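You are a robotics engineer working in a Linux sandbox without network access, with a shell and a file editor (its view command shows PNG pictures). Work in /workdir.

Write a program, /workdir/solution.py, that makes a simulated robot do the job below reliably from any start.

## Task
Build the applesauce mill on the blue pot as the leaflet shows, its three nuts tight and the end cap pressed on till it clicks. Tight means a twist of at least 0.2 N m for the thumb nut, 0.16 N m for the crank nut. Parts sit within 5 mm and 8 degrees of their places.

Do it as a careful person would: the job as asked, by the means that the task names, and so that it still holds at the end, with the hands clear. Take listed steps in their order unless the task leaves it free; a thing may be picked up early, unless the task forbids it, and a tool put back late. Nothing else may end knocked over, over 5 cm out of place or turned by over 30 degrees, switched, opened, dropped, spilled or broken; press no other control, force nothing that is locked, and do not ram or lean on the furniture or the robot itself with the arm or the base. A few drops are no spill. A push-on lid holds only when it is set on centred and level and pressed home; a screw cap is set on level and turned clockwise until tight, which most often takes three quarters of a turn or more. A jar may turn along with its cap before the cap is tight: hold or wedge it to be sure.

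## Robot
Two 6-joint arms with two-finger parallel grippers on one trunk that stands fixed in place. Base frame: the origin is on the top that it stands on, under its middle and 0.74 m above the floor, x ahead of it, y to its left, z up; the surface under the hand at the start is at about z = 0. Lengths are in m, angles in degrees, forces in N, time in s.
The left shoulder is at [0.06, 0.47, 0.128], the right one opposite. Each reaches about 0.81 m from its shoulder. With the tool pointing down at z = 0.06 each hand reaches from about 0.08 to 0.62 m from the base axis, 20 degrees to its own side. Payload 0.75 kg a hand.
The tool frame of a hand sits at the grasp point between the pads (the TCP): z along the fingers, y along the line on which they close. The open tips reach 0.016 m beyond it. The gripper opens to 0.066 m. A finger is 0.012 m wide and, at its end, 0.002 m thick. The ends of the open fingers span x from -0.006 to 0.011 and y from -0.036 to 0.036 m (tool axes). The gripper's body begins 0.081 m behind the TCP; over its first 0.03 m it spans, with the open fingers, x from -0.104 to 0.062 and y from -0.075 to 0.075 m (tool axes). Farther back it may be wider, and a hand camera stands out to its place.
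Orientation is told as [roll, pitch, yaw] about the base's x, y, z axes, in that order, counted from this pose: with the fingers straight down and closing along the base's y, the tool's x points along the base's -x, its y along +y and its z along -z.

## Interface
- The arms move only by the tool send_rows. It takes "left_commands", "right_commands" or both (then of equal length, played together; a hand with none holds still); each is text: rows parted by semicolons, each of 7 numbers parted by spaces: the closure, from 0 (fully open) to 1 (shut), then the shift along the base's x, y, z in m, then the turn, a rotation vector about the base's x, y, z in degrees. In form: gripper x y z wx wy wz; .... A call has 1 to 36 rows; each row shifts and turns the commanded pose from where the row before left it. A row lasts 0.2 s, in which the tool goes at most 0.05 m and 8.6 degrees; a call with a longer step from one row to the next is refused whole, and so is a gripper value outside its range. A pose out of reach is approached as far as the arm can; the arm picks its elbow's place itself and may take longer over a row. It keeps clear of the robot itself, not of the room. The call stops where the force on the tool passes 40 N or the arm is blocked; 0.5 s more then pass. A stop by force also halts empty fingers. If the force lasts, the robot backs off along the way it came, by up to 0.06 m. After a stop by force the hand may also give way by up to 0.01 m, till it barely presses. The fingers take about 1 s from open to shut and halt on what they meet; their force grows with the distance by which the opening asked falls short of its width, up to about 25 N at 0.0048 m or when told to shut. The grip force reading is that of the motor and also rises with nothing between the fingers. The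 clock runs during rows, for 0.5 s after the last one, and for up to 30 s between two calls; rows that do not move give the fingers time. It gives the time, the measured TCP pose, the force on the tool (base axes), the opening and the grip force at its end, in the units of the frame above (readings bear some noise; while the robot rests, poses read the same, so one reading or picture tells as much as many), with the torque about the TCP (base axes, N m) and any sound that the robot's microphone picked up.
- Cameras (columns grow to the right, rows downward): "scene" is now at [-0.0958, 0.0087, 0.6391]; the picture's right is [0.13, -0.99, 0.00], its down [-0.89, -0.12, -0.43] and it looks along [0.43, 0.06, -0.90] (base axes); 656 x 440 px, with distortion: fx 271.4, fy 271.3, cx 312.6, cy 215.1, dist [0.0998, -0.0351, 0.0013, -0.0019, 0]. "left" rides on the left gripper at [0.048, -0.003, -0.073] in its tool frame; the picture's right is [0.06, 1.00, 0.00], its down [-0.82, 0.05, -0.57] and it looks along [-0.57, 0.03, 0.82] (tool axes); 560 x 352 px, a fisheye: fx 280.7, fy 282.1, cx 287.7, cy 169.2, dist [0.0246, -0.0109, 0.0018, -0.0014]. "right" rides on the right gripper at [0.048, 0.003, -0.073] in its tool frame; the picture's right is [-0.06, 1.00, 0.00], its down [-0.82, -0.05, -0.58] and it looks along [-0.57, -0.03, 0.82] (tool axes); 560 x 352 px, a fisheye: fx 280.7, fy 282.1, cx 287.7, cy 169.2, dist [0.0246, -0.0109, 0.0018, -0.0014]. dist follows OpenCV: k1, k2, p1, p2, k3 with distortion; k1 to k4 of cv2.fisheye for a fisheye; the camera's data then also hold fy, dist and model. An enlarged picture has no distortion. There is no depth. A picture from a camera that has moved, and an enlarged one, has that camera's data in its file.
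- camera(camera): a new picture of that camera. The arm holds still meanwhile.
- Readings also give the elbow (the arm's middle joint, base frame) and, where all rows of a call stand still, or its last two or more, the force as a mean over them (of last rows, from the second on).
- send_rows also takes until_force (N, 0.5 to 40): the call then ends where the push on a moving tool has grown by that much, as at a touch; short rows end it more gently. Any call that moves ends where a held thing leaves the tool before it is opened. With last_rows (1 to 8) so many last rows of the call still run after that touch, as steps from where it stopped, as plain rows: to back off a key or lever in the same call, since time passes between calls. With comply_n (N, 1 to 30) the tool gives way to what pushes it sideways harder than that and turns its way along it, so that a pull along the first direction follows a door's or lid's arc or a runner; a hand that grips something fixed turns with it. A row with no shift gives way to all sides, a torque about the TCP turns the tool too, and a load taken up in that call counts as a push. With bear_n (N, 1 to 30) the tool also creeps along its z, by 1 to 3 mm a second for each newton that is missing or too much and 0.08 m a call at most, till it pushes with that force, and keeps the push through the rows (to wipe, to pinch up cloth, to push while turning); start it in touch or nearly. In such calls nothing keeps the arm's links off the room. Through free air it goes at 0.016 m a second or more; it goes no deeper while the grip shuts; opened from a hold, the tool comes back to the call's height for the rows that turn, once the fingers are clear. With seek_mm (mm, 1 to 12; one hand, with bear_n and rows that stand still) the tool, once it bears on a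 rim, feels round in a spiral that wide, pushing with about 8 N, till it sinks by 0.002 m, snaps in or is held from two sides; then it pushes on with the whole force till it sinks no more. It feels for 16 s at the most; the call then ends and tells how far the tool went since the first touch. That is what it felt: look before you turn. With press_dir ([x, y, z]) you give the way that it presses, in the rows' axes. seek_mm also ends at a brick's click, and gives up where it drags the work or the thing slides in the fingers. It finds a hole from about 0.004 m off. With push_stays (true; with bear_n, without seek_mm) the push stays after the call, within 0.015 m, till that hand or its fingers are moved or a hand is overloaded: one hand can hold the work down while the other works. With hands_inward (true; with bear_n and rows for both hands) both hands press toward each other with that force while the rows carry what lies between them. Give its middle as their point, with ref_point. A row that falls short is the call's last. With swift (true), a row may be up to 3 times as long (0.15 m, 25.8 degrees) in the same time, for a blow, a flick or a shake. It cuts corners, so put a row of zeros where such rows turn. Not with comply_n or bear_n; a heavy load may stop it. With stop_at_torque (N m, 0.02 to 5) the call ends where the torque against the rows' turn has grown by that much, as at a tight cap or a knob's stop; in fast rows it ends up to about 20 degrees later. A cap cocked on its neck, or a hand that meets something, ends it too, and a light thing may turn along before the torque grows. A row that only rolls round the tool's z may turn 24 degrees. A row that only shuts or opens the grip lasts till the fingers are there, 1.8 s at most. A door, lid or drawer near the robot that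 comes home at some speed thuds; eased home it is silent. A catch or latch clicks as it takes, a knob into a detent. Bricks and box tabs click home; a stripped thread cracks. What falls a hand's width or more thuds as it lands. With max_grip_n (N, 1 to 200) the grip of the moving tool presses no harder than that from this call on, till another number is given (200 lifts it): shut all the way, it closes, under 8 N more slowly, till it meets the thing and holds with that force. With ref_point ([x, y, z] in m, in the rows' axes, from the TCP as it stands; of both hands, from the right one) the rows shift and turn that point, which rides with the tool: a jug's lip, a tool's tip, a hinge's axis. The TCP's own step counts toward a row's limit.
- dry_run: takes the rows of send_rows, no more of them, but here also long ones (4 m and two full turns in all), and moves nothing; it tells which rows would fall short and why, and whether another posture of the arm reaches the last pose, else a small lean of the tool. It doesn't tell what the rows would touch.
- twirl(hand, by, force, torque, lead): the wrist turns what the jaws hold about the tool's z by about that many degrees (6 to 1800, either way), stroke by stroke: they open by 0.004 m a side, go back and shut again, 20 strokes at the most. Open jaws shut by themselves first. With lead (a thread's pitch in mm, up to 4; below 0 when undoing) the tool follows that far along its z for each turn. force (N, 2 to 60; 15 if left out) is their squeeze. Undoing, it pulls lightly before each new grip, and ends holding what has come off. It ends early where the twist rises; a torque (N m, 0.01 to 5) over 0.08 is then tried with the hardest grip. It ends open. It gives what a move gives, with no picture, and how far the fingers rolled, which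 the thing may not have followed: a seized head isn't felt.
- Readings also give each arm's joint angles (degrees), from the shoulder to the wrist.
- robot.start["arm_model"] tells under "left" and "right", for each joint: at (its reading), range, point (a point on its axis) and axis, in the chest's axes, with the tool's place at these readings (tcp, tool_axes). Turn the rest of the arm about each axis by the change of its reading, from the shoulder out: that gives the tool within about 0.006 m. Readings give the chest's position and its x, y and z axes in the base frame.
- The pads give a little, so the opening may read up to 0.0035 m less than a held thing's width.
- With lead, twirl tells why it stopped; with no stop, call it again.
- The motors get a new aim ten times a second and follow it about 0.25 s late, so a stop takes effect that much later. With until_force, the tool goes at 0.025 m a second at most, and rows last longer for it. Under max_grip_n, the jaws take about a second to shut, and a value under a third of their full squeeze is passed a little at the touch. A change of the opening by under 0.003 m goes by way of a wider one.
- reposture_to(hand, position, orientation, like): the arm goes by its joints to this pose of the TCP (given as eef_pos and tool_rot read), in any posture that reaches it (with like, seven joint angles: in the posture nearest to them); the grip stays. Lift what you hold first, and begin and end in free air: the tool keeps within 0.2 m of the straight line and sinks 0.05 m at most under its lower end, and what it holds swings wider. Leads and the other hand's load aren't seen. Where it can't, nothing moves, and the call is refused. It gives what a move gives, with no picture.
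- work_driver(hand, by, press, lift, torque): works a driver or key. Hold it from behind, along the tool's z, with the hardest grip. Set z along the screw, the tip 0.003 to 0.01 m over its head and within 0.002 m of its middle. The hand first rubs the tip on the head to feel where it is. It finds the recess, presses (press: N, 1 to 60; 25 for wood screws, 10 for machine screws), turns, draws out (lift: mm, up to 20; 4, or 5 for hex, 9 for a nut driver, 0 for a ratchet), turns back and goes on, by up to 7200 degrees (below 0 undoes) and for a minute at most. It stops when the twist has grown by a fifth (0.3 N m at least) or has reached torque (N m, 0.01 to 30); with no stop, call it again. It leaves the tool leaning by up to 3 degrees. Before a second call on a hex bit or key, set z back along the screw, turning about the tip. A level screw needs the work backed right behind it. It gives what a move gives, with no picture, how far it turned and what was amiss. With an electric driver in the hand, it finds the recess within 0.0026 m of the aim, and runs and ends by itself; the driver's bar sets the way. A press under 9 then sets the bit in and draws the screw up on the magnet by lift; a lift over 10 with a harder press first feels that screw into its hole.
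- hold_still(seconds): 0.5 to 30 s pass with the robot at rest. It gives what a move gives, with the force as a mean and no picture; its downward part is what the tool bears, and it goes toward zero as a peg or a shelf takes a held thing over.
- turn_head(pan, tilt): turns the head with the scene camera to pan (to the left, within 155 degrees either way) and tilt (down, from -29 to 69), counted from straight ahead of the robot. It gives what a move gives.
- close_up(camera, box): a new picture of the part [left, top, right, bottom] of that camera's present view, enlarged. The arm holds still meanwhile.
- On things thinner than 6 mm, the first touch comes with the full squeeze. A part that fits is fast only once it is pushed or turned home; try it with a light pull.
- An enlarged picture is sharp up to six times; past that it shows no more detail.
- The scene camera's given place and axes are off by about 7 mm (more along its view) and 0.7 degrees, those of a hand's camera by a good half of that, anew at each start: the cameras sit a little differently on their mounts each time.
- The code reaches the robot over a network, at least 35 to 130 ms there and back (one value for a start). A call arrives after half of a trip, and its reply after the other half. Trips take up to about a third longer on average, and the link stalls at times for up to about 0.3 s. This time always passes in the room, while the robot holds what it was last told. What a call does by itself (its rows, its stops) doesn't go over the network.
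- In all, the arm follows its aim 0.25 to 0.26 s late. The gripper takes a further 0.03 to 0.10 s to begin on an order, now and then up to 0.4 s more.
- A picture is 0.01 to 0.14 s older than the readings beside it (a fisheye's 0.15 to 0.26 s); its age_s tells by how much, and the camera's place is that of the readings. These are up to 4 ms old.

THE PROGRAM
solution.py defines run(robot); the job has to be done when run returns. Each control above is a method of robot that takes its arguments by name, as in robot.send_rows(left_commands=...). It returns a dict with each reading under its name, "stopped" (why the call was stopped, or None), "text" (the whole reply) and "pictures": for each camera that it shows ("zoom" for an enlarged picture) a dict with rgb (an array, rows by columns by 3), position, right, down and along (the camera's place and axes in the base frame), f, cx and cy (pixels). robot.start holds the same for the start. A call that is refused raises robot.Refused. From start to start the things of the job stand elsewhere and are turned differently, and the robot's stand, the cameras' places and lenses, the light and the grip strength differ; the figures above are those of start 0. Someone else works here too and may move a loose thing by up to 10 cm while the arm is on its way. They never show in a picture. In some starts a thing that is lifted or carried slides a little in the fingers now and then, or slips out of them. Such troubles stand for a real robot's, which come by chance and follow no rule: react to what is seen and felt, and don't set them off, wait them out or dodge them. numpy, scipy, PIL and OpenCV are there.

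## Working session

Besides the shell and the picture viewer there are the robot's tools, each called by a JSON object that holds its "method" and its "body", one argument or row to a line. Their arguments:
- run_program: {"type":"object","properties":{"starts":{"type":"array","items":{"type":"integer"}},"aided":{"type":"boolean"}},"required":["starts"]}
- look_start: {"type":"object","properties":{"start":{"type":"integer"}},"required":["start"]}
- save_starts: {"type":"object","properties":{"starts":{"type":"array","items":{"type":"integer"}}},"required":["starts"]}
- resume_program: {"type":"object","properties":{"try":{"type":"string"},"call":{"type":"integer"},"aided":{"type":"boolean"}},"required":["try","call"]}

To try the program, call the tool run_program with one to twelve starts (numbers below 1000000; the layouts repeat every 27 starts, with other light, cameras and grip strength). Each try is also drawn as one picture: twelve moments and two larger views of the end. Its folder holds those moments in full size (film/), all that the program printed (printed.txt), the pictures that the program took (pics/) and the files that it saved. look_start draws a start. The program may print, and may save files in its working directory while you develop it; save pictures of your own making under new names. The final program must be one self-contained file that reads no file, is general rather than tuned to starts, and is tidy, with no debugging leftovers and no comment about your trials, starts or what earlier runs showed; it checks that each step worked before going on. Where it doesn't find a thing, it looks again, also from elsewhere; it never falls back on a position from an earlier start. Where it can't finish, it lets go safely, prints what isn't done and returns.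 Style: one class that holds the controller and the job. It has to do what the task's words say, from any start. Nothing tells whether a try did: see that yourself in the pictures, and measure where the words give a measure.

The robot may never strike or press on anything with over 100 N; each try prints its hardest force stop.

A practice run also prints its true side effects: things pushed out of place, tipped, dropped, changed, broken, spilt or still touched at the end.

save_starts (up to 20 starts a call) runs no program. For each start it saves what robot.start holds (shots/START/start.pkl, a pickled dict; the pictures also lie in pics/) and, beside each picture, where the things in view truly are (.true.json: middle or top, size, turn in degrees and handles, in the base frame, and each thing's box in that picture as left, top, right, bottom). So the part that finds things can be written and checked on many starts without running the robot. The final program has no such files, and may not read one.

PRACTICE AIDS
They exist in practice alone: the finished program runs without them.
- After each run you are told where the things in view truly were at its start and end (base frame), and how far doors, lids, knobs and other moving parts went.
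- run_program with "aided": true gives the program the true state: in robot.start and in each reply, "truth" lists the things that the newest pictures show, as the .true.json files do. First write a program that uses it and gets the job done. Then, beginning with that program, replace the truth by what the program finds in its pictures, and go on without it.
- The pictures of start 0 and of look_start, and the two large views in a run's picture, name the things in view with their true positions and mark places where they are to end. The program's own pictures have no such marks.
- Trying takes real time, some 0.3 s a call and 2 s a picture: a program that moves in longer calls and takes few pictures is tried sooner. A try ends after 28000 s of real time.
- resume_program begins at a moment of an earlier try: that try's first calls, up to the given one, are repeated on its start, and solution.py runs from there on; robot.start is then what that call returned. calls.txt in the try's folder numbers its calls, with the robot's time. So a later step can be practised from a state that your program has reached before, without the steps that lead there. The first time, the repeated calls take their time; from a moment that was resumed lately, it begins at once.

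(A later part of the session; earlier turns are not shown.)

```bash
cd /workdir && cat src/20_vision.py src/30_motion.py
```

```text
    # ---- Models as a camera sees them ----

    def shape(self, name):
        if name in self.HANDS:
            return [*finger(1, self.opening[name]), *finger(-1, self.opening[name]), *self.GRIPPER]
        return self.SHAPES[name]

    def things(self):
        return [name for name in self.SHAPES if name in self.local]

    @staticmethod
    def outline(shape, eye, gap):
        """Points on the creases and silhouettes, their tangents, and the same points just off the surface."""
        pieces = []

        def line(a, b, lift):
            count = int(norm(b - a) / gap + 0.7)
            points = a + (np.arange(count)[:, None] + 0.5) / max(count, 1) * (b - a)
            pieces.append((points, np.tile(unit(b - a), (count, 1)), points + lift))

        for kind, corners, extra in shape:
            if kind == 'wire':
                along = np.r_[0, np.cumsum(norm(np.diff(corners, axis=0), axis=1))]
                at = np.arange(gap / 2, along[-1], gap)
                points = np.array([np.interp(at, along, column) for column in corners.T]).T
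                tangents = unit(np.diff(corners, axis=0))[np.searchsorted(along, at) - 1]
                if extra is None:
                    pieces.append((points, tangents, points))
                else:
                    x, radius, depth = extra
                    lower = points - (0, 0, depth)
                    mouth = lower + (eye - lower) * depth / max(eye[2], depth)
                    seen = norm(mouth[:, :2] - (x, 0), axis=1) < radius
                    pieces.append((lower[seen], tangents[seen], mouth[seen]))
            elif kind == 'lathe':
                centre = extra
                sides = np.roll(corners, -1, 0) - corners
                outward = unit(sides)[:, ::-1] * (1, -1)
                view = eye - centre
                for i, (r, z) in enumerate(corners):
                    if r > 0 and outward[i] @ outward[i - 1] < 0.92:
                        a = np.linspace(0, 2 * np.pi, int(np.clip(2 * np.pi * r / gap, 8, 240)), endpoint=False)
                        radial = np.c_[np.cos(a), np.sin(a), 0 * a]
                        points, lift = centre + r * radial + (0, 0, z), 0.15 * MM * unit(outward[i] + outward[i - 1])
                        pieces.append((points, np.cross((0, 0, 1), radial), points + lift[0] * radial + (0, 0, lift[1])))
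                    if outward[i, 0] > 0.3:
                        facing = (r + outward[i, 1] / outward[i, 0] * (z - view[2])) / (norm(view[:2]) + 1e-9)
                        if abs(facing) < 0.95:
                            for a in np.arctan2(view[1], view[0]) + np.arccos(facing) * np.array([1, -1]):
                                plane = np.array([(np.cos(a), np.sin(a), 0), (0, 0, 1)])
                                start = centre + corners[i] @ plane
                                line(start, start + sides[i] @ plane, 0.15 * MM * outward[i] @ plane)
        return [np.vstack(column) for column in zip(*pieces)]

    @staticmethod
    def hidden(shape, points, eye, margin=-0.15 * MM):
        """Which points the shape hides from the eye."""
        result, ray = np.zeros(len(points), bool), eye - points
        with np.errstate(all='ignore'):
            for kind, corners, extra in shape:
                if kind == 'hull':
                    slope = ray @ extra[:, :3].T
                    t = (margin - points @ extra[:, :3].T - extra[:, 3]) / slope
                    result |= np.where(slope < 0, t, 0).max(1, initial=0) < np.where(slope >= 0, t, 1).min(1, initial=1)
                elif kind == 'lathe':
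                    p, (r, z), (dr, dz) = points - extra, corners.T, (np.roll(corners, -1, 0) - corners).T
                    dz = np.where(abs(dz) < 1e-6, 1e-6, dz)
                    u, v = r + (p[:, 2:] - z) * dr / dz, ray[:, 2:] * dr / dz
                    a = (ray * ray)[:, :2].sum(1, keepdims=True) - v * v
                    b = (ray * p)[:, :2].sum(1, keepdims=True) - u * v
                    root = np.sqrt(b * b - a * ((p * p)[:, :2].sum(1, keepdims=True) - u * u))
                    for t in ((root - b) / a, -(root + b) / a):
                        share = (p[:, 2:] + t * ray[:, 2:] - z) / dz
                        result |= ((t > 0) & (t < 1) & (share >= 0) & (share <= 1)).any(1)
        return result

    def in_sight(self, points, camera, but=(), eye=None):
        """Which points of the base frame no known thing and no hand hides from the camera, or from another eye."""
        result, eye = np.ones(len(points), bool), self.where(camera)[:3, 3] if eye is None else eye
        for name in (*self.HANDS, *self.things()):
            if name not in but:
                shape = self.shape(name)[:6] if camera == name + ' camera' else self.shape(name)
                margin, back = 0.7 * MM if name in self.HANDS else -0.15 * MM, inv(self.where(name))
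                result[result] = ~self.hidden(shape, moved(back, points[result]), moved(back, eye), margin)
        return result

    # ---- Pictures ----

    @staticmethod
    def given_pose(picture):
        result = pose(at=picture['position'])
        axes = np.array([picture['right'], picture['down'], picture['along']]).T
        result[:3, :3] = Rotation.from_matrix(axes).as_matrix()
        return result

    @staticmethod
    def project(picture, points):
        """The pixels of points in the camera's frame."""
        flat = points[:, :2] / np.maximum(points[:, 2:], 0.01)
        r2 = (flat * flat).sum(1, keepdims=True) + 1e-18
        if picture.get('model') == 'fisheye':
            angle = np.arctan(np.sqrt(r2))
            flat = flat * angle / np.sqrt(r2) * np.polyval([*picture['dist'][::-1], 1], angle ** 2)
        elif picture.get('model') == 'radial':
            flat = flat * np.polyval([*picture['dist'][1::-1], 1], np.minimum(r2, 2))
        return flat * (picture['f'], picture.get('fy', picture['f'])) + (picture['cx'], picture['cy'])

    @staticmethod
    def inside(picture, pixels):
        return ((pixels > 3) & (pixels < np.array(picture['rgb'].shape[1::-1]) - 4)).all(-1)

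    def take(self, camera, points=None):
        """A new picture, enlarged to the given points of the base frame; None if they are out of view."""
        lens, word = self.lens[camera], camera.split()[0]
        if points is None:
            picture = self.robot.camera(camera=word)['pictures'][word]
        else:
            size = np.array(lens['rgb'].shape[1::-1])
            pixels = self.project(lens, moved(inv(self.where(camera)), points))
            low, high = np.clip(pixels.min(0), 0, size), np.clip(pixels.max(0), 0, size)
            if (high - low).min() < 2:
                return None
            half = np.maximum((high - low) / 2, 32)
            middle = np.clip((low + high) / 2, half, size - half)
            frame = [int(round(v)) for v in (*(middle - half), *(middle + half))]
            picture = self.robot.close_up(camera=word, box=frame)['pictures']['zoom']
        if word in self.HANDS:
            self.track(word, self.given_pose(picture) @ inv(self.given_mount[word]))
        return dict(picture, camera=camera, smooth=cv2.GaussianBlur(picture['rgb'].astype(np.float32), (0, 0), 0.8))

    @staticmethod
    def edge_field(smooth):
        """The strength of thinned edges, from 0 to 1, and the cosine and sine of twice their normal's angle."""
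        level = cv2.blur(smooth, (5, 5)) + 25
        gx, gy = (cv2.Sobel(smooth, -1, i, 1 - i, scale=1 / 8) / level for i in (1, 0))
        cos, sin = (cv2.GaussianBlur(g.mean(2), (0, 0), 0.7) for g in (gx * gx - gy * gy, 2 * gx * gy))
        power = np.hypot(cos, sin) + 1e-12
        return power / (power + 0.015 ** 2) * (power / cv2.dilate(power, np.ones((3, 3)))) ** 2, cos / power, sin / power

    def edge_maps(self, picture, slack):
        """For each of 12 directions, how well an edge within some pixels of slack supports an outline point."""
        if 'edges' not in picture:
            strength, cos, sin = self.edge_field(picture['smooth'])
            picture['edges'] = [(strength * np.clip(cos * np.cos(a) + sin * np.sin(a), 0, 1) ** 3).astype(np.float32)
                                for a in np.arange(12) * np.pi / 6]
        if slack not in picture:
            disc = cv2.getStructuringElement(cv2.MORPH_ELLIPSE, (2 * slack + 1,) * 2)
            maps = np.array([cv2.GaussianBlur(cv2.dilate(e, disc), (0, 0), 0.6 * slack + 0.6) for e in picture['edges']])
            picture[slack] = maps - 0.5 * maps.mean(0)
        return picture[slack]

    def nearest_edges(self, picture, pixels, normals, reach):
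        """For each outline point, the distance along its normal to the likeliest edge, and that edge's strength."""
        at, along = np.arange(-reach - 1, reach + 1.1, 0.5), normals[:, ::-1] * (1, -1)
        lines = [((pixels + o * along)[:, None] + at[:, None] * normals[:, None]).astype(np.float32) for o in (-2, 0, 2)]
        colours = [cv2.remap(picture['smooth'], line, None, cv2.INTER_CUBIC, borderMode=cv2.BORDER_REPLICATE)
                   for line in lines]
        colour = np.mean(colours, 0)
        slope = colour[:, 2:] - colour[:, :-2]
        steep = norm(slope, axis=2)
        before, here, after = steep[:, :-2], steep[:, 1:-1], steep[:, 2:]
        askew = norm(np.diff(colours, axis=0), axis=3).mean(0)[:, 2:-2] / (here + 1e-6)
        contrast = norm(slope / (colour[:, 1:-1] + 25), axis=2)[:, 1:-1]
        peak = (here >= before) & (here > after) & (contrast > 0.01)
        offset = (at[2:-2] + 0.25 * (before - after) / np.minimum(before - 2 * here + after, -1e-9)) * peak
        strength = contrast ** 2 / (contrast ** 2 + 0.035 ** 2) * peak / (1 + askew ** 4)
        best = np.arange(len(pixels)), (strength * contrast ** 0.3 * np.exp(-2 * (at[2:-2] / reach) ** 2)).argmax(1)
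        return offset[best], strength[best] * self.inside(picture, pixels)

    def traced(self, picture, T, points, tangents):
        """An outline's pixels, their normals, the bins of those, and how the pixels move with the pose."""
        pixels = self.project(picture, moved(T, points))
        normals = unit(self.project(picture, moved(T, points + 1e-4 * tangents)) - pixels)[:, ::-1] * (1, -1)
        motion = [(self.project(picture, moved(T @ twist(e), points)) - pixels) / 1e-6 for e in 1e-6 * np.eye(6)]
        return pixels, normals, np.round(bearing(normals.T) / 15).astype(int) % 12, np.stack(motion, 2)

    def visible_outline(self, picture, name, T, border=0):
        camera, eye = picture['camera'], inv(T)[:3, 3]
        points, tangents, lifted = self.outline(self.shape(name), eye, 4 * norm(eye) / picture['f'])
        pixels = self.project(picture, moved(T, points))
        keep = ((pixels > 3 - border) & (pixels < np.array(picture['rgb'].shape[1::-1]) - 4 + border)).all(1)
        if name not in self.HANDS:
            keep[keep] = ~self.hidden(self.shape(name), lifted[keep], eye)
        keep[keep] = self.in_sight(moved(self.where(camera) @ T, lifted[keep]), camera, but=[name])
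        return points[keep], tangents[keep]

    def coarse_fit(self, picture, outline, T, covariance):
        """Slides the outline over the picture, then lets a shrinking cloud of poses find the best one."""
        points, tangents = (column[::len(column) // 300 + 1] for column in outline)
        pixels, normals, bins, motion = self.traced(picture, T, points, tangents)
        height, width = picture['rgb'].shape[:2]
        slide, prior = motion.mean(0), inv(covariance)
        range_2d = slide @ covariance @ slide.T + 2 * np.eye(2)
        gain = covariance @ slide.T @ inv(range_2d)
        across = np.einsum('ij,ijk->ik', normals, motion)
        warp = np.sqrt(abs(np.einsum('ij,jk,ik->i', across, covariance - gain @ slide @ covariance, across).mean()))
        reach, slack = int(min(3.5 * np.sqrt(range_2d.max()), 220)), 1 if warp < 3 else 3
        maps, side = self.edge_maps(picture, slack), 2 * reach + 1
        score = np.zeros((side, side), np.float32)
        for (x, y), direction in zip(np.round(pixels).astype(int) - reach, bins):
            x0, y0, x1, y1 = max(x, 0), max(y, 0), min(x + side, width), min(y + side, height)
            if x0 < x1 and y0 < y1:
                score[y0 - y:y1 - y, x0 - x:x1 - x] += maps[direction, y0:y1, x0:x1]
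        slides = np.stack(np.meshgrid(*[np.arange(side) - reach] * 2), 2).reshape(-1, 2)
        best = gain @ slides[np.argmax(score.ravel() / len(bins) - 0.004 * (slides @ inv(range_2d) * slides).sum(1))]
        cloud = inv(prior + slide.T @ slide / (1 + warp) ** 2)
        for slack in [slack] * 4 + [1] * 3 + [0] * 4:
            steps = self.random.standard_normal((300, 6)) @ np.linalg.cholesky(cloud + 1e-13 * np.eye(6)).T
            pixels, _, bins, _ = self.traced(picture, T @ twist(best), points, tangents)
            x, y = np.round(pixels[:, :, None] + motion @ steps.T).astype(int).transpose(1, 2, 0)
            score = self.edge_maps(picture, slack)[bins, y.clip(0, height - 1), x.clip(0, width - 1)].mean(1)
            elite = steps[np.argsort(0.002 * ((best + steps) @ prior * (best + steps)).sum(1) - score)[:30]]
            best, cloud = best + elite.mean(0), 0.3 * cloud + 0.7 * elite.T @ elite / 30
        return best

    def fit(self, picture, name, T, covariance):
        """Fits a model that is expected at pose T in the camera's frame; None if too little of it is in view."""
        outline = self.visible_outline(picture, name, T, border=20)
        if len(outline[0]) < 16:
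            return None
        step = self.coarse_fit(picture, outline, T, covariance)
        outline = self.visible_outline(picture, name, T @ twist(step))
        if len(outline[0]) < 16:
            return None
        variance = 0.3 ** 2 + (0.12 * MM * picture['f'] / norm(moved(T, outline[0]), axis=1)) ** 2
        for reach in (3, 3, 2, 2, 2):
            pixels, normals, _, motion = self.traced(picture, T @ twist(step), *outline)
            offset, strength = self.nearest_edges(picture, pixels, normals, reach)
            across = np.einsum('ij,ijk->ik', normals, motion)
            weight = strength / (1 + (2 * offset / reach) ** 2) ** 2 * min(1, 30 / len(offset)) / variance
            information = across.T @ (weight[:, None] * across)
            pull = across.T @ (weight * offset) + information @ step
            step = np.linalg.solve(information + inv(covariance), pull)
        support = strength * (abs(offset) < 1.3)
        return dict(pose=T @ twist(step), information=information, pull=pull, quality=support.mean(), pixels=pixels,
                    support=support, surprise=np.sqrt(step @ inv(covariance) @ step))

    def measure(self, picture, name, roomy=False):
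        """Fits a known thing and, if it is there, learns from that. Tells whether it is, or None if it can't be seen."""
        camera = picture['camera']
        expected, doubt = self.where(name, camera), self.doubt(name, camera)
        found = self.fit(picture, name, expected, doubt)
        if found is None:
            return None
        if roomy and (found['quality'] < 0.85 or found['surprise'] > 4):
            leeway = self.leeway(name)
            shifted = self.fit(picture, name, expected, doubt + leeway)
            if shifted and shifted['quality'] > max(found['quality'] + (0.1 if found['surprise'] < 4 else -0.01), 0.5):
                self.loosen(name, leeway)
                found = shifted
        there = found['quality'] > 0.42 and found['surprise'] < 6
        if there:
            self.learn(name, camera, found['information'], found['pull'])
        return there

    def leeway(self, name):
        """How far a thing may have moved unnoticed, in the fingers or where it stands."""
        if self.parent[name] in self.HANDS:
            pivot = adjoint(inv(self.local[name]) @ shift(*self.PAD))
            return pivot @ spread((4, 0.3, 4), (2, 8, 2)) @ pivot.T
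        turn = 8 if name not in self.PARTS or self.PARTS[name].period else 0
        return spread((2, 2, 3), (2, 2, turn)) if self.parent[name] else spread((6, 6, 0), (0, 0, turn))

    def around(self, name, radius=0.012):
        """Points round a thing, with a margin."""
        points = moved(self.where(name), self.skins[name][::7])
        return (points + radius * np.vstack([np.eye(3), -np.eye(3)])[:, None]).reshape(-1, 3)

    def look(self, camera, name, margin=0.012, landmarks=()):
        """Takes a picture of a thing and measures the landmarks and the thing in it. Tells which of them are there."""
        picture = self.take(camera, self.around(name, margin))
        names = [n for n in landmarks if n != name] + [name]
        return {n: picture and self.measure(picture, n, roomy=n == name) for n in names}

    # ---- Motion ----

    @staticmethod
    def reading(reply, hand):
        turn = Rotation.from_euler('xyz', reply[hand + '_tool_rot'], degrees=True).as_rotvec(degrees=True)
        return pose(turn, reply[hand + '_eef_pos']) @ pose((0, 180, 0))

    def note(self, reply):
        for hand in self.HANDS:
            self.track(hand, self.reading(reply, hand))
            self.opening[hand], self.joints[hand] = reply[hand + '_opening'], reply[hand + '_joint angles']
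        return reply

    def reset_aim(self, hand):
        """Gives the arm its aim outright, so that it is known exactly; rows only ever change it."""
        tool = self.links(hand, self.aim[hand])[3]
        turn = Rotation.from_matrix((tool @ self.DOWN)[:3, :3]).as_euler('xyz', degrees=True)
        self.note(self.robot.reposture_to(hand=hand, position=tool[:3, 3].tolist(), orientation=turn.tolist(),
                                          like=self.joints[hand]))

    def lead(self, hand):
        """How far each joint's aim is ahead of the joint; beyond the joint's play, this tells of a contact."""
        return self.aim[hand] - self.droop[hand] - self.posture(hand, self.read[hand])

    @staticmethod
    def row(closure, step):
        return ' '.join(f'{v:.5f}' for v in (closure, *step))

    def send(self, hand, aims, rest=2, **options):
        """Leads the arm's aim through these postures, in rows of a permitted length."""
        steps = []
        for a, b in zip([self.aim[hand], *aims], aims):
            for count in itertools.count(1):
                tools = [self.links(hand, posture)[3] for posture in np.linspace(a, b, count + 1)]
                pieces = [step_between(*pair) for pair in zip(tools, tools[1:])]
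                if all(norm(piece[:3]) < 0.045 and norm(piece[3:]) < 8.4 for piece in pieces):
                    break
            steps += pieces
            self.aim[hand] = b
        return self.play(hand, steps + [np.zeros(6)] * rest, **options)

    def roll(self, hand, angle, pace):
        """Turns the last joint alone, clockwise as seen from the wrist. Gives the torque against that."""
        count, axis = int(abs(angle) / pace) + 1, self.links(hand, self.aim[hand])[3][:3, 2]
        self.aim[hand] = self.aim[hand] + (0, 0, 0, 0, 0, angle)
        reply = self.play(hand, [np.r_[0, 0, 0, axis * angle / count]] * count)
        return -self.read[hand][:3, 2] @ reply[hand + '_ft_torque']

    def play(self, hand, steps, **options):
        rows = [self.row(self.closure[hand], step) for step in steps]
        for first in range(0, len(rows), 36):
            reply = self.note(self.robot.send_rows(**{hand + '_commands': ';'.join(rows[first:first + 36])}, **options))
            if reply['stopped']:
                self.aim[hand] = self.posture(hand, self.read[hand])
                raise Mishap(f"the {hand} arm was stopped: {reply['stopped']}")
        return reply

    def follow(self, hand, tools, free=True, **options):
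        """Takes the hand through these true poses, leading each joint by its play. Free moves teach the droop."""
        last, lead, aims = self.posture(hand, self.read[hand]), self.lead(hand), []
        for tool in tools:
            posture = self.posture(hand, self.as_read(hand, tool))
            lead = np.clip(lead + 4 * (posture - last), -self.PLAY, self.PLAY)
            aims.append(posture + self.droop[hand] + lead)
            last = posture
        reply = self.send(hand, aims, **options)
        if free:
            self.droop[hand] += self.lead(hand) - np.clip(self.lead(hand), -self.PLAY, self.PLAY)
        return reply
```

```bash
cd /workdir && cat src/40_plan.py src/50_search.py
```

```text
    # ---- Planning ----

    @staticmethod
    def skin(shape, gap):
        """Points all over a shape's surface."""
        points = []
        for kind, corners, centre in shape:
            if kind == 'lathe':
                for a, b in zip(corners, np.roll(corners, -1, 0)):
                    for r, z in np.linspace(a, b, int(norm(b - a) / gap) + 2):
                        angles = np.linspace(0, 2 * np.pi, int(2 * np.pi * r / gap) + 6)
                        points.append(centre + np.c_[r * np.cos(angles), r * np.sin(angles), z + 0 * angles])
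            elif kind == 'hull':
                for triangle in corners[ConvexHull(corners).simplices]:
                    count = int(norm(np.ptp(triangle, axis=0)) / gap) + 1
                    i, j = np.tril_indices(count + 1)
                    points.append(np.c_[count - i, i - j, j] @ triangle / count)
        points = np.vstack(points)
        return points[np.unique(np.round(points / gap * 1.5), axis=0, return_index=True)[1]]

    def cells(self, points):
        return tuple(np.clip(np.round((points[:, :2] - self.MAP_CORNER) / self.CELL), 0, np.subtract(self.MAP, 1))
                     .astype(int).T)

    def held(self, hand):
        return [name for name in self.things() if hand in self.chain(name)]

    def load(self, hand):
        """Points on what a hand holds, in its frame."""
        return np.vstack([np.zeros((0, 3)), *[moved(self.where(n, hand), self.skins[n][::5]) for n in self.held(hand)]])

    def relief(self, but=(), hands=()):
        """Height maps of what stands on the table: as it is, and swollen by ever wider margins."""
        heights, but = np.full(self.MAP, -1, np.float32), (*but, *self.held('left'), *self.held('right'))
        points = np.vstack([moved(self.where(name), self.skins[name]) for name in self.things() if name not in but]
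                           + [moved(self.where(hand), self.skin(self.shape(hand), 0.005)) for hand in hands])
        np.maximum.at(heights, self.cells(points), points[:, 2].astype(np.float32))
        return np.array([cv2.dilate(heights, cv2.getStructuringElement(cv2.MORPH_ELLIPSE, (2 * n + 1,) * 2))
                         + 0.7 * n * self.CELL for n in (0, 1, 2, 4, 7)])

    def crowding(self, hand, posture, opening, relief, load=None):
        """A cost for how near the arm comes to anything; infinite where it would touch."""
        _, elbow, wrist, tool = self.links(hand, posture)
        finger = self.finger + (0, opening / 2, 0)
        forearm = np.linspace(elbow[:3, 3], wrist[:3, 3], 25) - (0, 0, 0.04)
        bulk = np.vstack([moved(tool, self.body), forearm])
        points = np.vstack([bulk, *[moved(tool, p) for p in (finger, finger * (1, -1, 1), load) if p is not None]])
        cells = self.cells(points)
        near = (relief[:, cells[0], cells[1]] > points[:, 2]).sum(1)
        if near[0] or bulk[:, 2].min() < 0.008:
            return np.inf
        return near ** 0.3 @ (0, 6, 3, 1, 0.3) + 300 * max(0, (self.unknown[cells] - points[:, 2]).max())

    def strain(self, hand, tool, opening, rise, relief, load=None):
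        """A cost for working at a pose and rising from it; infinite where that can't be done."""
        postures = np.array([self.posture(hand, shift(z=z) @ tool) for z in (0, rise)])
        room = self.joint_room(postures - np.degrees(self.errors[hand + ' arm'][:6])).min(0)
        if room.min() < 0:
            return np.inf
        return (np.exp(-room / 6).sum() * 6 + abs(postures[0, [3, 5]]) @ (0.03, 0.02)
                + self.crowding(hand, postures[0], opening, relief, load))

    def tool_at(self, point, azimuth, tilt=0.0, side=0.0):
        """The tool with its pads at a point; its camera looks toward the azimuth, and its fingers tilt that way."""
        return pose((0, 0, azimuth), point) @ pose((side, 0, 0)) @ pose((0, -tilt, 0)) @ self.DOWN @ shift(*-self.PAD)

    def grasps(self, name, tilts):
        """The ways to hold a part: each with a cost and the tool's pose in the part's frame."""
        for tilt, (rank, z) in itertools.product(tilts, enumerate(self.PARTS[name].pads)):
            cost = (tilt / 15) ** 2 + 2 * rank
            z = MM * max(z, 5 + 0.03 * abs(tilt))
            if name == 'collar':
                for a, way in itertools.product(range(0, 360, 15), (90, -90)):
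                    yield cost, spin(a) @ self.tool_at((0.068, 0, z), way, tilt)
            elif name == 'bowl':
                for a, half, way in itertools.product(range(30, 151, 15), (0, 180), (1, -1)):
                    yield cost, spin(a + half) @ self.tool_at((0.0665, 0, z), 90 * way, tilt, 21 * way)
            elif name in ('bar', 'crank'):
                for (order, x), a in itertools.product(enumerate((0, -15, 15) if name == 'bar' else (26, 34)), (0, 180)):
                    yield cost + 4 * bool(order), self.tool_at((x * MM, 0, z), a, tilt)
            else:
                for a in range(0, 360, 15):
                    grasp = self.tool_at((0, 0, z), a, tilt)
                    yield cost, grasp @ shift(self.PAD[0]) if 'nut' in name and not tilt else grasp

    def gap(self, name):
        """The opening with which the fingers go over a part."""
        return (self.PARTS[name].width + (24 if name == 'bowl' else 14)) * MM

    def options(self, hand, name, places, rise, tilts, relief):
        """For each grasp, the cost of the best of these places for the part, and that place."""
        known, result = {}, []
        for cost, grasp in self.grasps(name, tilts):
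            strains = []
            for place in places:
                key = ((place @ grasp).round(4) + 0).tobytes()
                if key not in known:
                    known[key] = self.strain(hand, place @ grasp, self.gap(name), rise, relief)
                strains.append(known[key])
            result.append((cost + min(strains), grasp, places[np.argmin(strains)]))
        return result

    def best_move(self, hand, name, starts, ends, rise, tilts):
        """The cheapest way for a hand to take a part from one place to another: cost, hand, grasp and the end."""
        relief = self.relief(but=[name])
        picks = self.options(hand, name, starts, 0.03, tilts, relief)
        puts = self.options(hand, name, ends, rise, tilts, relief) if min(p[0] for p in picks) < np.inf else picks
        for (cost, grasp, start), (more, _, end) in sorted(zip(picks, puts), key=lambda pair: pair[0][0] + pair[1][0]):
            if cost + more == np.inf or self.clears_base(hand, start @ grasp):
                return cost + more, hand, grasp, end
        return np.inf, hand, None, None

    def clears_base(self, hand, tool):
        """Whether the robot lets the hand go to this pose, if that is close to the arm's own base."""
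        outward = (tool[:3, 3] - self.shoulder[hand])[:2]
        if norm(outward) > 0.2:
            return True
        read = self.as_read(hand, tool)
        above = self.posture(hand, shift(*0.08 * unit(outward), 0.08) @ read)
        tools = [self.links(hand, posture)[3] for posture in np.linspace(self.aim[hand], above, 8)]
        tools += [shift(*-0.004 * unit(outward), z) @ read for z in (0.03, 0.015, 0)]
        rows = [self.row(1 - 0.045 / self.WIDEST, step_between(*pair)) for pair in zip(tools, tools[1:])]
        return 'fall short' not in self.robot.dry_run(**{hand + '_commands': ';'.join(rows)})['text']

    def raised(self, hand, tool, height=0.0, inward=0.0):
        """The tool at that height at least, drawn toward the shoulder by that much, or more if the reach demands."""
        result = shift(z=max(0, height - tool[2, 3])) @ tool
        wrist = result[:3, 3] - self.WRIST * tool[:3, 2] - self.shoulder[hand]
        excess = norm(wrist[:2]) - np.sqrt(max(0.596 ** 2 - wrist[2] ** 2, 0.01))
        return shift(*-unit(wrist[:2]) * max(excess, inward)) @ result

    def route(self, hand, goal):
        """A way up, across and down to a pose, no higher or longer than it takes to clear everything well."""
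        relief, start, load = self.relief(hands=[self.other(hand)]), self.where(hand), self.load(hand)

        def crowding(tool):
            return self.crowding(hand, self.posture(hand, tool), self.opening[hand], relief, load)

        level = [(z, z, 0, 0, 0.5) for z in np.arange(min(start[2, 3], goal[2, 3], 0.3), 0.35, 0.02)]
        arched = self.random.uniform((0.02, 0.02, 0.1, 0, 0.2), (0.3, 0.3, 0.38, 0.15, 0.8), (150, 5))
        least, best = np.inf, None
        for tried, (first, last, top, inward, share) in enumerate([*level, *arched]):
            a, c = self.posture(hand, self.raised(hand, start, first)), self.posture(hand, self.raised(hand, goal, last))
            b = self.posture(hand, self.raised(hand, self.links(hand, a + share * (c - a))[3], top, inward))
            across = [self.links(hand, posture)[3] for posture in (a, *self.sweep(a, b), *self.sweep(b, c))]
            up, down = self.line(start, across[0], 0.03), self.line(across[-1], goal, 0.025)
            length, worst = 0.3 * len(up + across + down), 0
            for tool in self.random.permutation(across):
                worst = max(worst, crowding(tool))
                if length + worst >= least:
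                    break
            if length + worst < least and all(crowding(tool) < np.inf for tool in up + down[:-1]):
                least, best, clear = length + worst, up + across[1:] + down, worst < 3
            if best is not None and clear and tried >= len(level) - 1:
                break
        if best is None:
            raise Mishap(f'the {hand} hand finds no free way')
        return best

    @staticmethod
    def sweep(a, b):
        return list(np.linspace(a, b, int(abs((b - a) / (4.5, 5, 6, 8, 8, 8)).max()) + 2)[1:])

    @staticmethod
    def line(a, b, length):
        """Poses along the straight way from a to b, in steps of that length at most."""
        step = step_between(a, b)
        count = int(np.ceil(max(norm(step[:3]) / length, norm(step[3:]) / 6) - 0.01))
        return [stepped(a, step * (i + 1) / count) for i in range(count)]

    # ---- Finding things on the table ----

    def miscolour(self, picture, name, T):
        """A penalty for how unlike its own colour a thing would look at pose T in the camera's frame."""
        pixels = self.project(picture, moved(T, self.skins[name][::len(self.skins[name]) // 200 + 1]))
        x, y = pixels[self.inside(picture, pixels)].astype(int).T
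        if len(x) < 10:
            return 1
        if 'level' not in picture:
            picture['level'] = np.log(np.median(picture['rgb'][::8, ::8], (0, 1)) + 8).mean()
        red, green, blue = np.log(np.median(picture['rgb'][y, x], 0) + 8)
        usual, leeway = next(colour for names, colour in self.COLOURS.items() if name in names)
        tint = np.array([(red + green + blue) / 3 - picture['level'], red - green, blue - green])
        return 0.04 * max(0, norm((tint - usual) / leeway) ** 2 - 1)

    def table_view(self, picture, offset=(0, 0, 0)):
        """The homography from a place on the table to the pixel of the point that lies at an offset from it."""
        lens = np.array([(picture['f'], 0, picture['cx']), (0, picture['f'], picture['cy']), (0, 0, 1)])
        return lens @ (inv(self.where(picture['camera'])) @ shift(*offset))[:3, [0, 1, 3]]

    def scan(self, picture, name):
        """Tries the model at all places on the table that an enlarged picture shows; gives the best, with scores."""
        camera, maps = self.where(picture['camera']), self.edge_maps(picture, 2)
        size = maps.shape[2] // 3, maps.shape[1] // 3
        onto_table = inv(self.table_view(picture)) @ np.diag([3, 3, 1])

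        def place(x, y):
            point = onto_table @ (x, y, 1)
            return shift(*point[:2] / point[2])

        scores, stances = [], self.stances(name)
        for stance in stances:
            T = inv(camera) @ place(size[0] / 2, size[1] / 2) @ stance
            eye = inv(T)[:3, 3]
            points, tangents, lifted = self.outline(self.SHAPES[name], eye, np.ptp(self.skins[name], axis=0).max() / 14)
            seen = np.flatnonzero(~self.hidden(self.SHAPES[name], lifted, eye))
            seen = seen[::len(seen) // 70 + 1]
            bins = self.traced(picture, T, points[seen], tangents[seen])[2]
            scores.append(sum(cv2.warpPerspective(maps[b], self.table_view(picture, point) @ onto_table, size, borderValue=0.1,
                                                  flags=cv2.INTER_NEAREST | cv2.WARP_INVERSE_MAP)
                              for b, point in zip(bins, moved(stance, points[seen]))) / len(seen))
        best, which = np.max(scores, 0), np.argmax(scores, 0)
        peaks = np.argwhere((best == cv2.dilate(best, np.ones((7, 7)))) & (best > 0.15))
        poses = [(best[y, x], place(x, y) @ stances[which[y, x]]) for y, x in sorted(peaks, key=lambda p: -best[tuple(p)])[:40]]
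        return [(score - self.miscolour(picture, name, inv(camera) @ T), T) for score, T in poses]

    def stances(self, name):
        """The poses in which a thing may stand with its middle over the origin."""
        turns = {'pot': range(0, 180, 12), 'bowl': range(0, 180, 9), 'paddle': range(0, 180, 12), 'bar': range(0, 180, 5),
                 'crank': range(0, 360, 10), 'holder': range(0, 90, 10)}.get(name, [0])
        return [spin(turn) @ shift(-0.03 * (name == 'crank')) for turn in turns]

    def vacant(self, name, T):
        """Whether a thing could stand at this pose, on the table and clear of all that is known."""
        points = moved(T, self.skins[name][::5])
        low = [moved(self.where(other), self.skins[other]) for other in self.things() if other != name]
        low = np.vstack([np.zeros((1, 3)), *[p[p[:, 2] < 0.03] for p in low]])
        on_table = (np.clip(points[:, :2], *self.TABLE) == points[:, :2]).all(1).mean() > 0.1
        return on_table and (KDTree(low).query(points, distance_upper_bound=0.004)[0] < 1).mean() < 0.15

    def forget(self, name):
        for other in [other for other in self.things() if name in self.chain(other)]:
            del self.local[other]

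    def best_turn(self, picture, name, T):
        """The turn about its own axis with which a thing at pose T in the camera's frame matches the picture best."""
        def score(turn):
            pixels, _, bins, _ = self.traced(picture, T @ turn, *self.visible_outline(picture, name, T @ turn))
            x, y = np.round(pixels).astype(int).T
            return (self.edge_maps(picture, 2)[bins, y, x] - 0.2).sum()

        return max((spin(a) for a in range(0, 180, 3)), key=score)

    def claim(self, camera, name, guess):
        """Looks closely at a guess. If the thing is there, it is known from now on."""
        turn = {'leaflet': 1.5, 'other leaflet': 1.5}.get(name, 7 if len(self.stances(name)) > 1 else 0)
        self.add_frame(name, None, guess, spread((4, 4, 0.2), (0.3, 0.3, turn)))
        picture = self.take(camera, self.around(name, 0.025))
        found = picture and self.fit(picture, name, self.where(name, camera), self.doubt(name, camera))
        if found and name in ('pot', 'bowl', 'paddle'):
            self.local[name] = guess @ self.best_turn(picture, name, found['pose'])
            found = self.fit(picture, name, self.where(name, camera), self.doubt(name, camera))
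        if not (found and found['quality'] - self.miscolour(picture, name, found['pose']) > 0.5
                and self.vacant(name, self.where(camera) @ found['pose'])):
            self.forget(name)
            return False
        self.loosen(name, spread((30, 30, 0), 0) + spread(3, 1) * ('leaflet' in name))
        self.learn(name, camera, found['information'], found['pull'])
        if name == 'holder' and 'spindle' not in self.local:
            self.add_frame('spindle', name, shift(z=0.005), spread((0.4, 0.4, 0.2), (0.7, 0.7, 5)))
        return True

    def search(self, pictures, names):
        """Finds those of the things that are not known yet and that the pictures show."""
        camera = pictures[0]['camera']
        for name in [name for name in self.SOUGHT if name in names and name not in self.local]:
            guesses = sorted((guess for picture in pictures for guess in self.scan(picture, name)), key=lambda g: -g[0])
            tried = []
            for score, T in guesses:
                if score < 0.24 or len(tried) == 3:
                    break
                points = moved(T, self.skins[name][::len(self.skins[name]) // 60 + 1])
                if (all(norm(points.mean(0) - middle) > 0.012 for middle in tried)
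                        and self.in_sight(points, camera).mean() > 0.6 and self.vacant(name, T)):
                    tried.append(points.mean(0))
                    if self.claim(camera, name, T):
                        break

    def table_tiles(self):
        corners = itertools.product(((-0.02, 0.33), (0.27, 0.75)), ((0.13, 0.56), (-0.2, 0.2), (-0.54, -0.13)))
        return [self.take('scene camera', list(itertools.product(x, y, [0]))) for x, y in corners]

    def chart_clutter(self, tiles):
        """Sharp edges on the table that no known thing explains are other people's things, of unknown height."""
        cell = np.array([(0, self.CELL, self.MAP_CORNER[0]), (self.CELL, 0, self.MAP_CORNER[1]), (0, 0, 1)])
        edges = np.zeros(self.MAP, np.float32)
        for tile in tiles:
            tint = np.log(tile['smooth'] + 25)
            steps = norm(cv2.morphologyEx(tint, cv2.MORPH_GRADIENT, np.ones((4, 4))), axis=2)
            edges = np.maximum(edges, cv2.warpPerspective(cv2.dilate(steps, np.ones((3, 3))), self.table_view(tile) @ cell,
                                                          self.MAP[::-1], flags=cv2.WARP_INVERSE_MAP))
        places = np.indices(self.MAP).reshape(2, -1).T * self.CELL + self.MAP_CORNER
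        clutter = (edges > 0.3).ravel()
        for offset in 0.011 * np.array([(0, 0), (1, 1), (1, -1), (-1, 1), (-1, -1), (1, 0), (-1, 0), (0, 1), (0, -1)]):
            clutter[clutter] = self.in_sight(np.pad(places[clutter] + offset, ((0, 0), (0, 1))), 'scene camera')
        clutter = cv2.morphologyEx(clutter.reshape(self.MAP).astype(np.float32), cv2.MORPH_CLOSE, np.ones((9, 9)))
        self.unknown = 0.065 * cv2.dilate(cv2.medianBlur(clutter, 5), np.ones((5, 5)))

    def viewpoint(self, places, hope):
        """The hand and the pose from which most of the hopeful places can be seen, and which of them those are."""
        relief, views = self.relief(), []
        for place in self.random.choice(places, 150, p=hope / hope.sum()):
            hand, tilt = self.HANDS[self.random.integers(2)], self.random.uniform(-10, 25)
            tool = self.tool_at(place, bearing(place - self.shoulder[hand]) + self.random.uniform(-100, 100), tilt)
            tool = tool @ shift(0.03, 0, -self.random.uniform(0.15, 0.28))
            strain = self.strain(hand, tool, self.WIDEST, 0, relief)
            if strain < 12:
                camera = tool @ self.local[hand + ' camera']
                x, y, z = moved(inv(camera), places).T
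                seen = (abs(x) < 0.7 * z) & (-0.6 * z < y) & (y < -0.05 * z)
                seen[seen] = self.in_sight(places[seen], None, self.HANDS, camera[:3, 3])
                views.append((hope @ seen / (1 + strain / 30), hand, tool, seen))
        if not views:
            raise Mishap('no hand can look at the table')
        return max(views, key=lambda view: view[0])[1:]

    def hunt(self, names, looks):
        """Looks for missing things with the hands' cameras, first where the scene camera can't see."""
        places = np.mgrid[0:0.7:0.015, -0.52:0.53:0.015, 0.003:0.004].reshape(3, -1).T
        places = places[self.relief()[1][self.cells(places)] < 0]
        hope = np.where(self.in_sight(places, 'scene camera'), 0.03, 1)
        for _ in range(looks):
            if all(name in self.local for name in names):
                break
            hand, tool, seen = self.viewpoint(places, hope)
            hope[seen] *= 0.02
            self.use(hand)
            self.open_to(hand, self.WIDEST)
            self.travel(hand, tool)
            camera = self.where(hand + ' camera')
            self.search([self.take(hand + ' camera', moved(camera, [(x - 0.36, -0.65, 1), (x + 0.36, 0.1, 1)]))
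                         for x in (-0.5, 0, 0.5)], names)

    def survey(self):
        """Gets the arms out of the way and finds all that is on the table."""
        for hand in self.HANDS:
            self.reset_aim(hand)
            self.learn_mount(hand)
            self.park(hand)
        self.note(self.robot.turn_head(pan=0, tilt=57))
        self.add_frame('scene camera', None, self.given_pose(self.take('scene camera')), spread((6, 6, 10), 0.7))
        self.search([self.take('scene camera', [(0.7, 2, 0.6), (0, -2, 0)])], self.SOUGHT[:2])
        tiles = self.table_tiles()
        self.search(tiles, self.SOUGHT[2:])
        self.hunt(self.SOUGHT[2:], 5)
        self.chart_clutter(tiles)
```

```bash
cd /workdir && cat dev.py ed.py sm.sh lg.sh ov.py; cat solution.py
```

```text
import sys,pickle,time,os; sys.path.insert(0,'/workdir')
from mill import *
np.set_printoptions(precision=2,suppress=True,linewidth=200)
NAMES={'enamel pot':'pot','pot collar':'collar','mill bowl':'bowl','sieve disc':'sieve','spindle':'spindle','spindle holder':'holder','sweep paddle':'paddle','spring':'spring','thrust washer':'washer','bridge bar':'bar','bearing bush':'bush','crank':'crank','wooden grip':'grip','thumb nut':'first thumb nut','crank nut':'crank nut','end cap':'cap'}
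def truth_poses(truth):
    out={}
    for t in truth:
        n=NAMES.get(t['name'])
        if not n: continue
        if n in out: n='second thumb nut'
        T=shift(*t['centre'][:2],t['foot_top_z'][0])@spin(t['yaw'])
        out[n]=T@shift(-.0301) if n=='crank' else T
    return out
def overlay(m,pic,founds,label=''):
    im=cv2.cvtColor(np.clip(pic['rgb']*min(3,235/np.percentile(pic['rgb'],99)),0,255).astype(np.uint8),cv2.COLOR_RGB2BGR)
    for i,(n,f) in enumerate(founds):
        if f is None: continue
        for p,s in zip(f['pixels'],f['support']):
            cv2.circle(im,(int(round(p[0]*8)),int(round(p[1]*8))),6,(0,255,0) if s>.4 else (255,0,255),-1,cv2.LINE_AA,3)
        t='%s q%.2f s%.1f'%(n,f['quality'],f['surprise'])
        cv2.putText(im,t,(4,34+16*i),0,.5,(0,0,0),3); cv2.putText(im,t,(4,34+16*i),0,.5,(0,255,255),1)
    cv2.putText(im,label,(4,16),0,.5,(0,0,0),3); cv2.putText(im,label,(4,16),0,.5,(255,255,255),1)
    return im

class Counted:
    def __init__(self,robot,owner,n=0): self._r=robot; self._o=owner; self.n=n; self.start=robot.start; self.Refused=robot.Refused; self.truth={}; self.seen={}; self.t=0; self.wall={}
    def __getattr__(self,k):
        f=getattr(self._r,k)
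        def g(**kw):
            t=time.time(); r=f(**kw); self.n+=1; self.wall[k]=self.wall.get(k,0)+time.time()-t
            if r.get('truth'): self.truth=r['truth']
            for t in self.truth: self.seen[t['name'],*np.round(t['centre'],2)*('thumb' in t['name'])]=t
            self.t=r.get('time_s',self.t)
            if k not in('camera','close_up','dry_run'):
                extra=[l for l in r['text'].split('\n') if l and not l.startswith(('left_','right_','time_s','chest','head pan','truth','left joints allow','right joints allow'))]
                extra=[l for l in extra if not l.startswith(('Done','All '))or len(l)>40]
                if r['stopped'] or extra: self._o.log('   TEXT',k,r['stopped'],extra)
            return r
        return g
KEEP='parent local slot errors cov lens shoulder read aim droop closure opening given_mount unknown'.split()
class Dev(MillBuilder):
    def __init__(self,robot,state=None):
        self.f=open('log.txt','w',buffering=1); self.pic=None; os.makedirs('ov',exist_ok=True); os.makedirs('st',exist_ok=True); self.t0=time.time(); self.watching=None; self.ctx={}
        if state:
            st=pickle.load(open('/workdir/runs/'+state,'rb'))
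            class R: start=pickle.load(open('/workdir/shots/0/start.pkl','rb'))
            super().__init__(R); self.robot=Counted(robot,self,st.pop('n')); self.__dict__.update(st)
        else: super().__init__(Counted(robot,self))
    def log(self,*a): print('%d %.0f'%(self.robot.n,self.robot.t),*a,file=self.f)
    def state(self,but=()): return dict({k:v for k,v in self.__dict__.items() if k not in ('f','pic','fs','robot','skins','body','finger','t0','random',*but)},n=self.robot.n)
    def save(self,tag,**ctx):
        self.ctx=ctx; pickle.dump(self.state(),open('st/%s.pkl'%tag.replace(' ','_'),'wb')); self.log('SAVE',tag,'wall %.0f'%(time.time()-self.t0))
    def flush(self):
        if self.pic is not None:
            cv2.imwrite('ov/%04d.jpg'%self.pic['n'],overlay(self,self.pic,self.fs,'%d %s'%(self.pic['n'],self.pic['camera'])))
            self.log(' PIC',self.pic['n'],self.pic['camera'][:5],'; '.join('%s q%.2f s%.1f n%d'%(n,f['quality'],f['surprise'],len(f['pixels'])) for n,f in self.fs if f))
        self.pic=None
    def take(self,camera,points=None):
        self.flush(); self.pic=super().take(camera,points); self.fs=[]
        if self.pic:
            self.pic['n']=self.robot.n
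            pickle.dump(dict(self.state(('lens','unknown')),pic={k:(cv2.imencode('.jpg',v,[1,97])[1] if k=='rgb' else v) for k,v in self.pic.items() if k!='smooth'}),open('st/p%04d.pkl'%self.robot.n,'wb'))
        return self.pic
    def fit(self,*a,**k):
        f=super().fit(*a,**k); self.tried=getattr(self,'tried',[])[-3:]+[f]; return f
    def learn(self,name,within,information,pull):
        self.used=next((f for f in getattr(self,'tried',[]) if f and f['information'] is information),None); super().learn(name,within,information,pull)
    def measure(self,pic,name,**k):
        self.tried=[]; self.used=None; r=super().measure(pic,name,**k); f=self.used or (self.tried or [None])[0]
        self.fs.append((name+('' if r else '!')+('*' if self.used and f is not self.tried[0] else ''),f)); self.tried=[]; self.used=None; return r
    def look(self,*a,**k):
        r=super().look(*a,**k); self.flush(); self.off(); return r
    def off(self,*a):
        if self.watching: self.log('    off',self.offset(self.watching),*a)
    def follow(self,hand,tools,*a,**k):
        pre=(self.aim[hand].copy(),self.posture(hand,self.read[hand]),[self.posture(hand,self.as_read(hand,t)) for t in tools],self.droop[hand].copy())
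        r=super().follow(hand,tools,*a,**k)
        pickle.dump((self.robot.n,hand,*pre,self.aim[hand].copy(),self.posture(hand,self.read[hand]),(a or [k.get('free',True)])[0],self.held(hand),r[hand+'_ft_force'],r[hand+'_ft_torque']),open('moves.pkl','ab'))
        if tools: self.log('  mv',hand[0],len(tools),'err',(step_between(tools[-1],self.where(hand))[:3]*1e3).round(1),'lead',self.lead(hand).round(1),'F',r[hand+'_ft_force'],'op',r[hand+'_opening'],*(['off',self.offset(self.watching).round(1)] if self.watching else []))
        return r
    def show_truth(self,names):
        for t in self.robot.truth:
            n=NAMES.get(t['name'])
            if n in names or (n and 'thumb' in n and 'second thumb nut' in names): self.log('TRUE',n,t['centre'],'yaw',t['yaw'],'tilt',t['tilt'],t['foot_top_z'],'| est',(self.where(n)[:3,3]*1e3).round(1),'yaw %.1f tilt %.1f'%(bearing(self.where(n)[:,0]),lean(self.where(n))))
    def pick(self,hand,name,grasp):
        self.log('PICK',name,hand,'tilt %.0f'%(180-lean(grasp))); super().pick(hand,name,grasp)
        self.log('HELD',name,step_between(inv(grasp),self.where(name,hand))*[1e3,1e3,1e3,1,1,1],self.opening[hand])
    def insert(self,hand,name,*a):
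        if self.watching!=name: self.save('held '+name,hand=hand,name=name)
        self.watching=name; return super().insert(hand,name,*a)
    def roll(self,hand,angle,pace):
        t=super().roll(hand,angle,pace); self.log('  roll %.0f to %.0f T %.2f'%(angle,self.aim[hand][5],t),'lead',self.lead(hand).round(1),self.opening[hand]); return t
    def tighten(self,name):
        self.save('tighten '+name); super().tighten(name); self.watch('left',name,.04); self.log('DONE tight',name); self.show_truth(self.mill())
    def revolve(self,name,heading):
        self.save('revolve '+name); self.log('REVOLVE',name,round(self.heading(name)),round(heading)); super().revolve(name,heading)
    def line_up(self,*a):
        self.log('LINE',a[1],round(a[2],1)); return super().line_up(*a)
    def add_part(self,name):
        self.save('before '+name); super().add_part(name)
    def finish(self,hand,name):
        super().finish(hand,name); self.show_truth(self.mill()); self.watching=None
    def claim(self,camera,name,guess):
        self.tried=[]; r=super().claim(camera,name,guess); f=(self.tried or [None])[-1]
        self.log('CLAIM',name,guess[:2,3],r,f and 'q%.2f c%.2f'%(f['quality'],self.miscolour(self.pic,name,f['pose'])))
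        self.fs.append((name+('' if r else '!'),f)); self.flush(); return r
    def check_survey(self):
        TP=truth_poses(list(self.robot.seen.values())); bad=[]
        for n,T in TP.items():
            if n not in self.local: bad.append(n+' MISSING'); continue
            e=min(norm((self.where(n)-X)[:2,3]) for k,X in TP.items() if k[-9:]==n[-9:]); p=self.PARTS[n].period if n!='pot' else 180
            a=abs(wrapped(bearing(T[:,0])-bearing(self.where(n)[:,0]),p)) if p else 0
            if e>.02 or a>8: bad.append('%s %.0fmm %.0fdeg'%(n,e*1e3,a))
        self.log('SURVEY',bad,[self.where(n)[:2,3] if n in self.local else None for n in self.SOUGHT[:2]],'wall %.0f'%(time.time()-self.t0))
        r=self.relief()[0]; im=np.dstack([np.clip(r*800+80,0,255)*(r>=0)]*3); im[...,2]+=self.unknown*3000; cv2.imwrite('map.png',im.clip(0,255).astype(np.uint8)[300:70:-1,430:70:-1])
    def aided_start(self):
        import json
        for h in self.HANDS: self.learn_mount(h)
        for h in self.HANDS: self.park(h)
        self.note(self.robot.turn_head(pan=4,tilt=57)); p=self.take('scene camera')
        self.add_frame('scene camera',None,self.given_pose(p),spread((6,6,10),.7))
        TP=truth_poses(self.robot.truth); TP['holder']=TP['spindle']@shift(z=-.005)
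        from t_plan import LF
        S=int(os.getcwd().split('start')[-1].split('_')[0])
        for n,T in TP.items(): self.add_frame(n,None,T,spread((4,4,.2),(.3,.3,3 if n not in self.PARTS or self.PARTS[n].period else .1)))
        self.add_frame('leaflet',None,shift(*LF[S%27]),spread((15,15,1),(.5,1,1)))
        for n in ('pot','collar','bowl','bar','leaflet'): self.look('scene camera',n,.03,self.near(n,.15))

def load(run,tag,cls=MillBuilder,_base={}):
    import glob
    st=pickle.load(open(glob.glob('/workdir/runs/%s*/st/%s.pkl'%(run,tag if isinstance(tag,str) else 'p%04d'%tag))[0],'rb'))
    if not _base:
        class R: start=pickle.load(open('/workdir/shots/0/start.pkl','rb'))
        _base.update(MillBuilder(R).__dict__)
    m=cls.__new__(cls); m.__dict__.update(_base); m.__dict__.update(st)
    if 'pic' in st:
        m.pic['rgb']=cv2.imdecode(m.pic['rgb'],1); m.pic['smooth']=cv2.GaussianBlur(m.pic['rgb'].astype(np.float32),(0,0),.8)
    return m
def sub(f,a,b,n=1):
    f='/workdir/'+(f if f.endswith('.py') else __import__('glob').glob('/workdir/src/%s*.py'%f)[0][9:]); s=open(f).read(); assert s.count(a)>=1 and (n==0 or s.count(a)==n),(f,a,s.count(a)); open(f,'w').write(s.replace(a,b))
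def method(f,name,new):
    """replace (or with new='' delete) a method"""
    import re,glob
    f=glob.glob('/workdir/src/%s*.py'%f)[0]; s=open(f).read()
    m=re.search(r'(    @staticmethod\n)?    def %s\(.*?(?=\n    (def |@|# ----)|\Z)'%name,s,re.S); assert m,name
    open(f,'w').write(s[:m.start()]+(new.strip('\n')+'\n' if new else '')+s[m.end()+(0 if new else 1):])
#!/bin/sh
# sm.sh RUNPREFIX: one-line summary per try
for d in /workdir/runs/$1*; do echo "== $(basename $d)"; grep -E "SURVEY|LINE|PICK|MISHAP|TEXT|DONE" $d/log.txt | sed -E 's/\[array.*//; s/^([0-9]+) [0-9]+ /\1 /; s/first thumb nut/tn1/; s/second thumb nut/tn2/; s/LINE [a-z12 ]+ ([-0-9.]+)$/L\1/; s/PICK (.*) (l|r)[a-z]+ tilt /\1 \2/' | cut -c1-${2:-160} | tr '\n' ';'; echo; done
#!/bin/sh
# lg.sh RUN from to [width]
awk -v a=$2 -v b=$3 '$1>=a && $1<=b' /workdir/runs/$1*/log.txt | grep -v 'None \["[a-z]* joints allow' | sed 's/  */ /g;s/\[ /[/g;s/\. / /g;s/first thumb nut/tn1/g;s/second thumb nut/tn2/g' | cut -c1-${4:-230}
import sys,glob
from mont import mont
d=glob.glob('runs/%s*'%sys.argv[1])[0]; fs=sorted(glob.glob(d+'/ov/*.jpg')); sel=[]
for a in sys.argv[2].split(','):
    lo,hi=(a.split('-')*2)[:2]; sel+=[f for f in fs if int(lo)<=int(f[-8:-4])<=int(hi)]
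n=len(sel); cols=int(sys.argv[3]) if len(sys.argv)>3 else min(n,3) if n<=6 else 4 if n<=12 else 6
mont(sel,cols,'v/a.jpg',min(1,1700/656/cols),['']*n)
import sys; sys.path.insert(0,'/workdir')
from dev import *
def roll(m,hand,angle,pace,rest=1,**opt):
    count=int(np.ceil(abs(angle)/pace)); axis=m.links(hand,m.aim[hand])[3][:3,2]
    rows=[m.row(m.closure[hand],np.r_[0,0,0,axis*angle/count])]*count+[m.row(m.closure[hand],np.zeros(6))]*rest
    r=m.note(m.robot.send_rows(**{hand+'_commands':';'.join(rows)},**opt)); m.aim[hand][5]+=angle
    if r['stopped']: m.aim[hand][5]=m.posture(hand,m.read[hand])[5]
    m.log('roll',angle,m.posture(hand,m.read[hand]),'lead',m.lead(hand),'F',r[hand+'_ft_force'],'T',r[hand+'_ft_torque'],r[hand+'_opening'],r[hand+'_gripper_force'])
    return r
def run(robot):
    m=Dev(robot,'019_start121/st/sighted.pkl'); hand,n,seat=m.ctx['hand'],m.ctx['name'],m.ctx['seat']; m.note(robot.start)
    def tr():
        m.log([ (t['name'][:3],t['centre'],t['yaw'],t['tilt']) for t in m.robot.truth if t['name'] in('thumb nut','bridge bar','enamel pot') and t['centre'][2]>.02])
    m.follow(hand,m.line(m.where(hand),shift(z=.02)@m.where(hand),.01)); m.droop[hand][:]=0; m.aim[hand]=m.posture(hand,m.read[hand]); m.reset_aim(hand)
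    m.line_up(hand,n,seat,11); m.sink(hand,n,seat,7); m.watch(hand,n,.03); tr()
    q=lambda: m.aim[hand][5]
    for k in range(7):
        m.closure[hand]=1; m.send(hand,[m.posture(hand,m.read[hand])+m.droop[hand]],rest=1,max_grip_n=10)
        r=roll(m,hand,150-q(),15,stop_at_torque=0.1)
        m.open_to(hand,0.04); m.send(hand,[],rest=1)
        if k==0: m.attach(n,'bowl')
        roll(m,hand,(-60 if r['stopped'] else -150)-q(),23)
        z=m.local[n][2,3]; m.unsettle(); m.local[n][2,3]=z; m.loosen(n,spread((0,0,1.5),0)); m.loosen('bowl',spread(0,(0,0,2))); m.watch(hand,n,.03); tr()
        over=m.tool_at(moved(m.where('bowl'),m.local[n][:3,3]*(1,1,0)+(0,0,.089+.011)),bearing(-m.where(hand)[:,0]))@shift(m.PAD[0])
        m.settle(hand,over,0.001)
        if r['stopped']: break
    m.save('snug',hand=hand,name=n,seat=seat)
    m.closure[hand]=1; m.send(hand,[],rest=1,max_grip_n=200)
    roll(m,hand,150,15); step=8
    for k in range(45):
        r=roll(m,hand,step,4)
        if m.lead(hand)[5]>0.7: step=2
        if step==2 and k%4==3: m.take('left camera',m.around(n,0.04)); tr()
```

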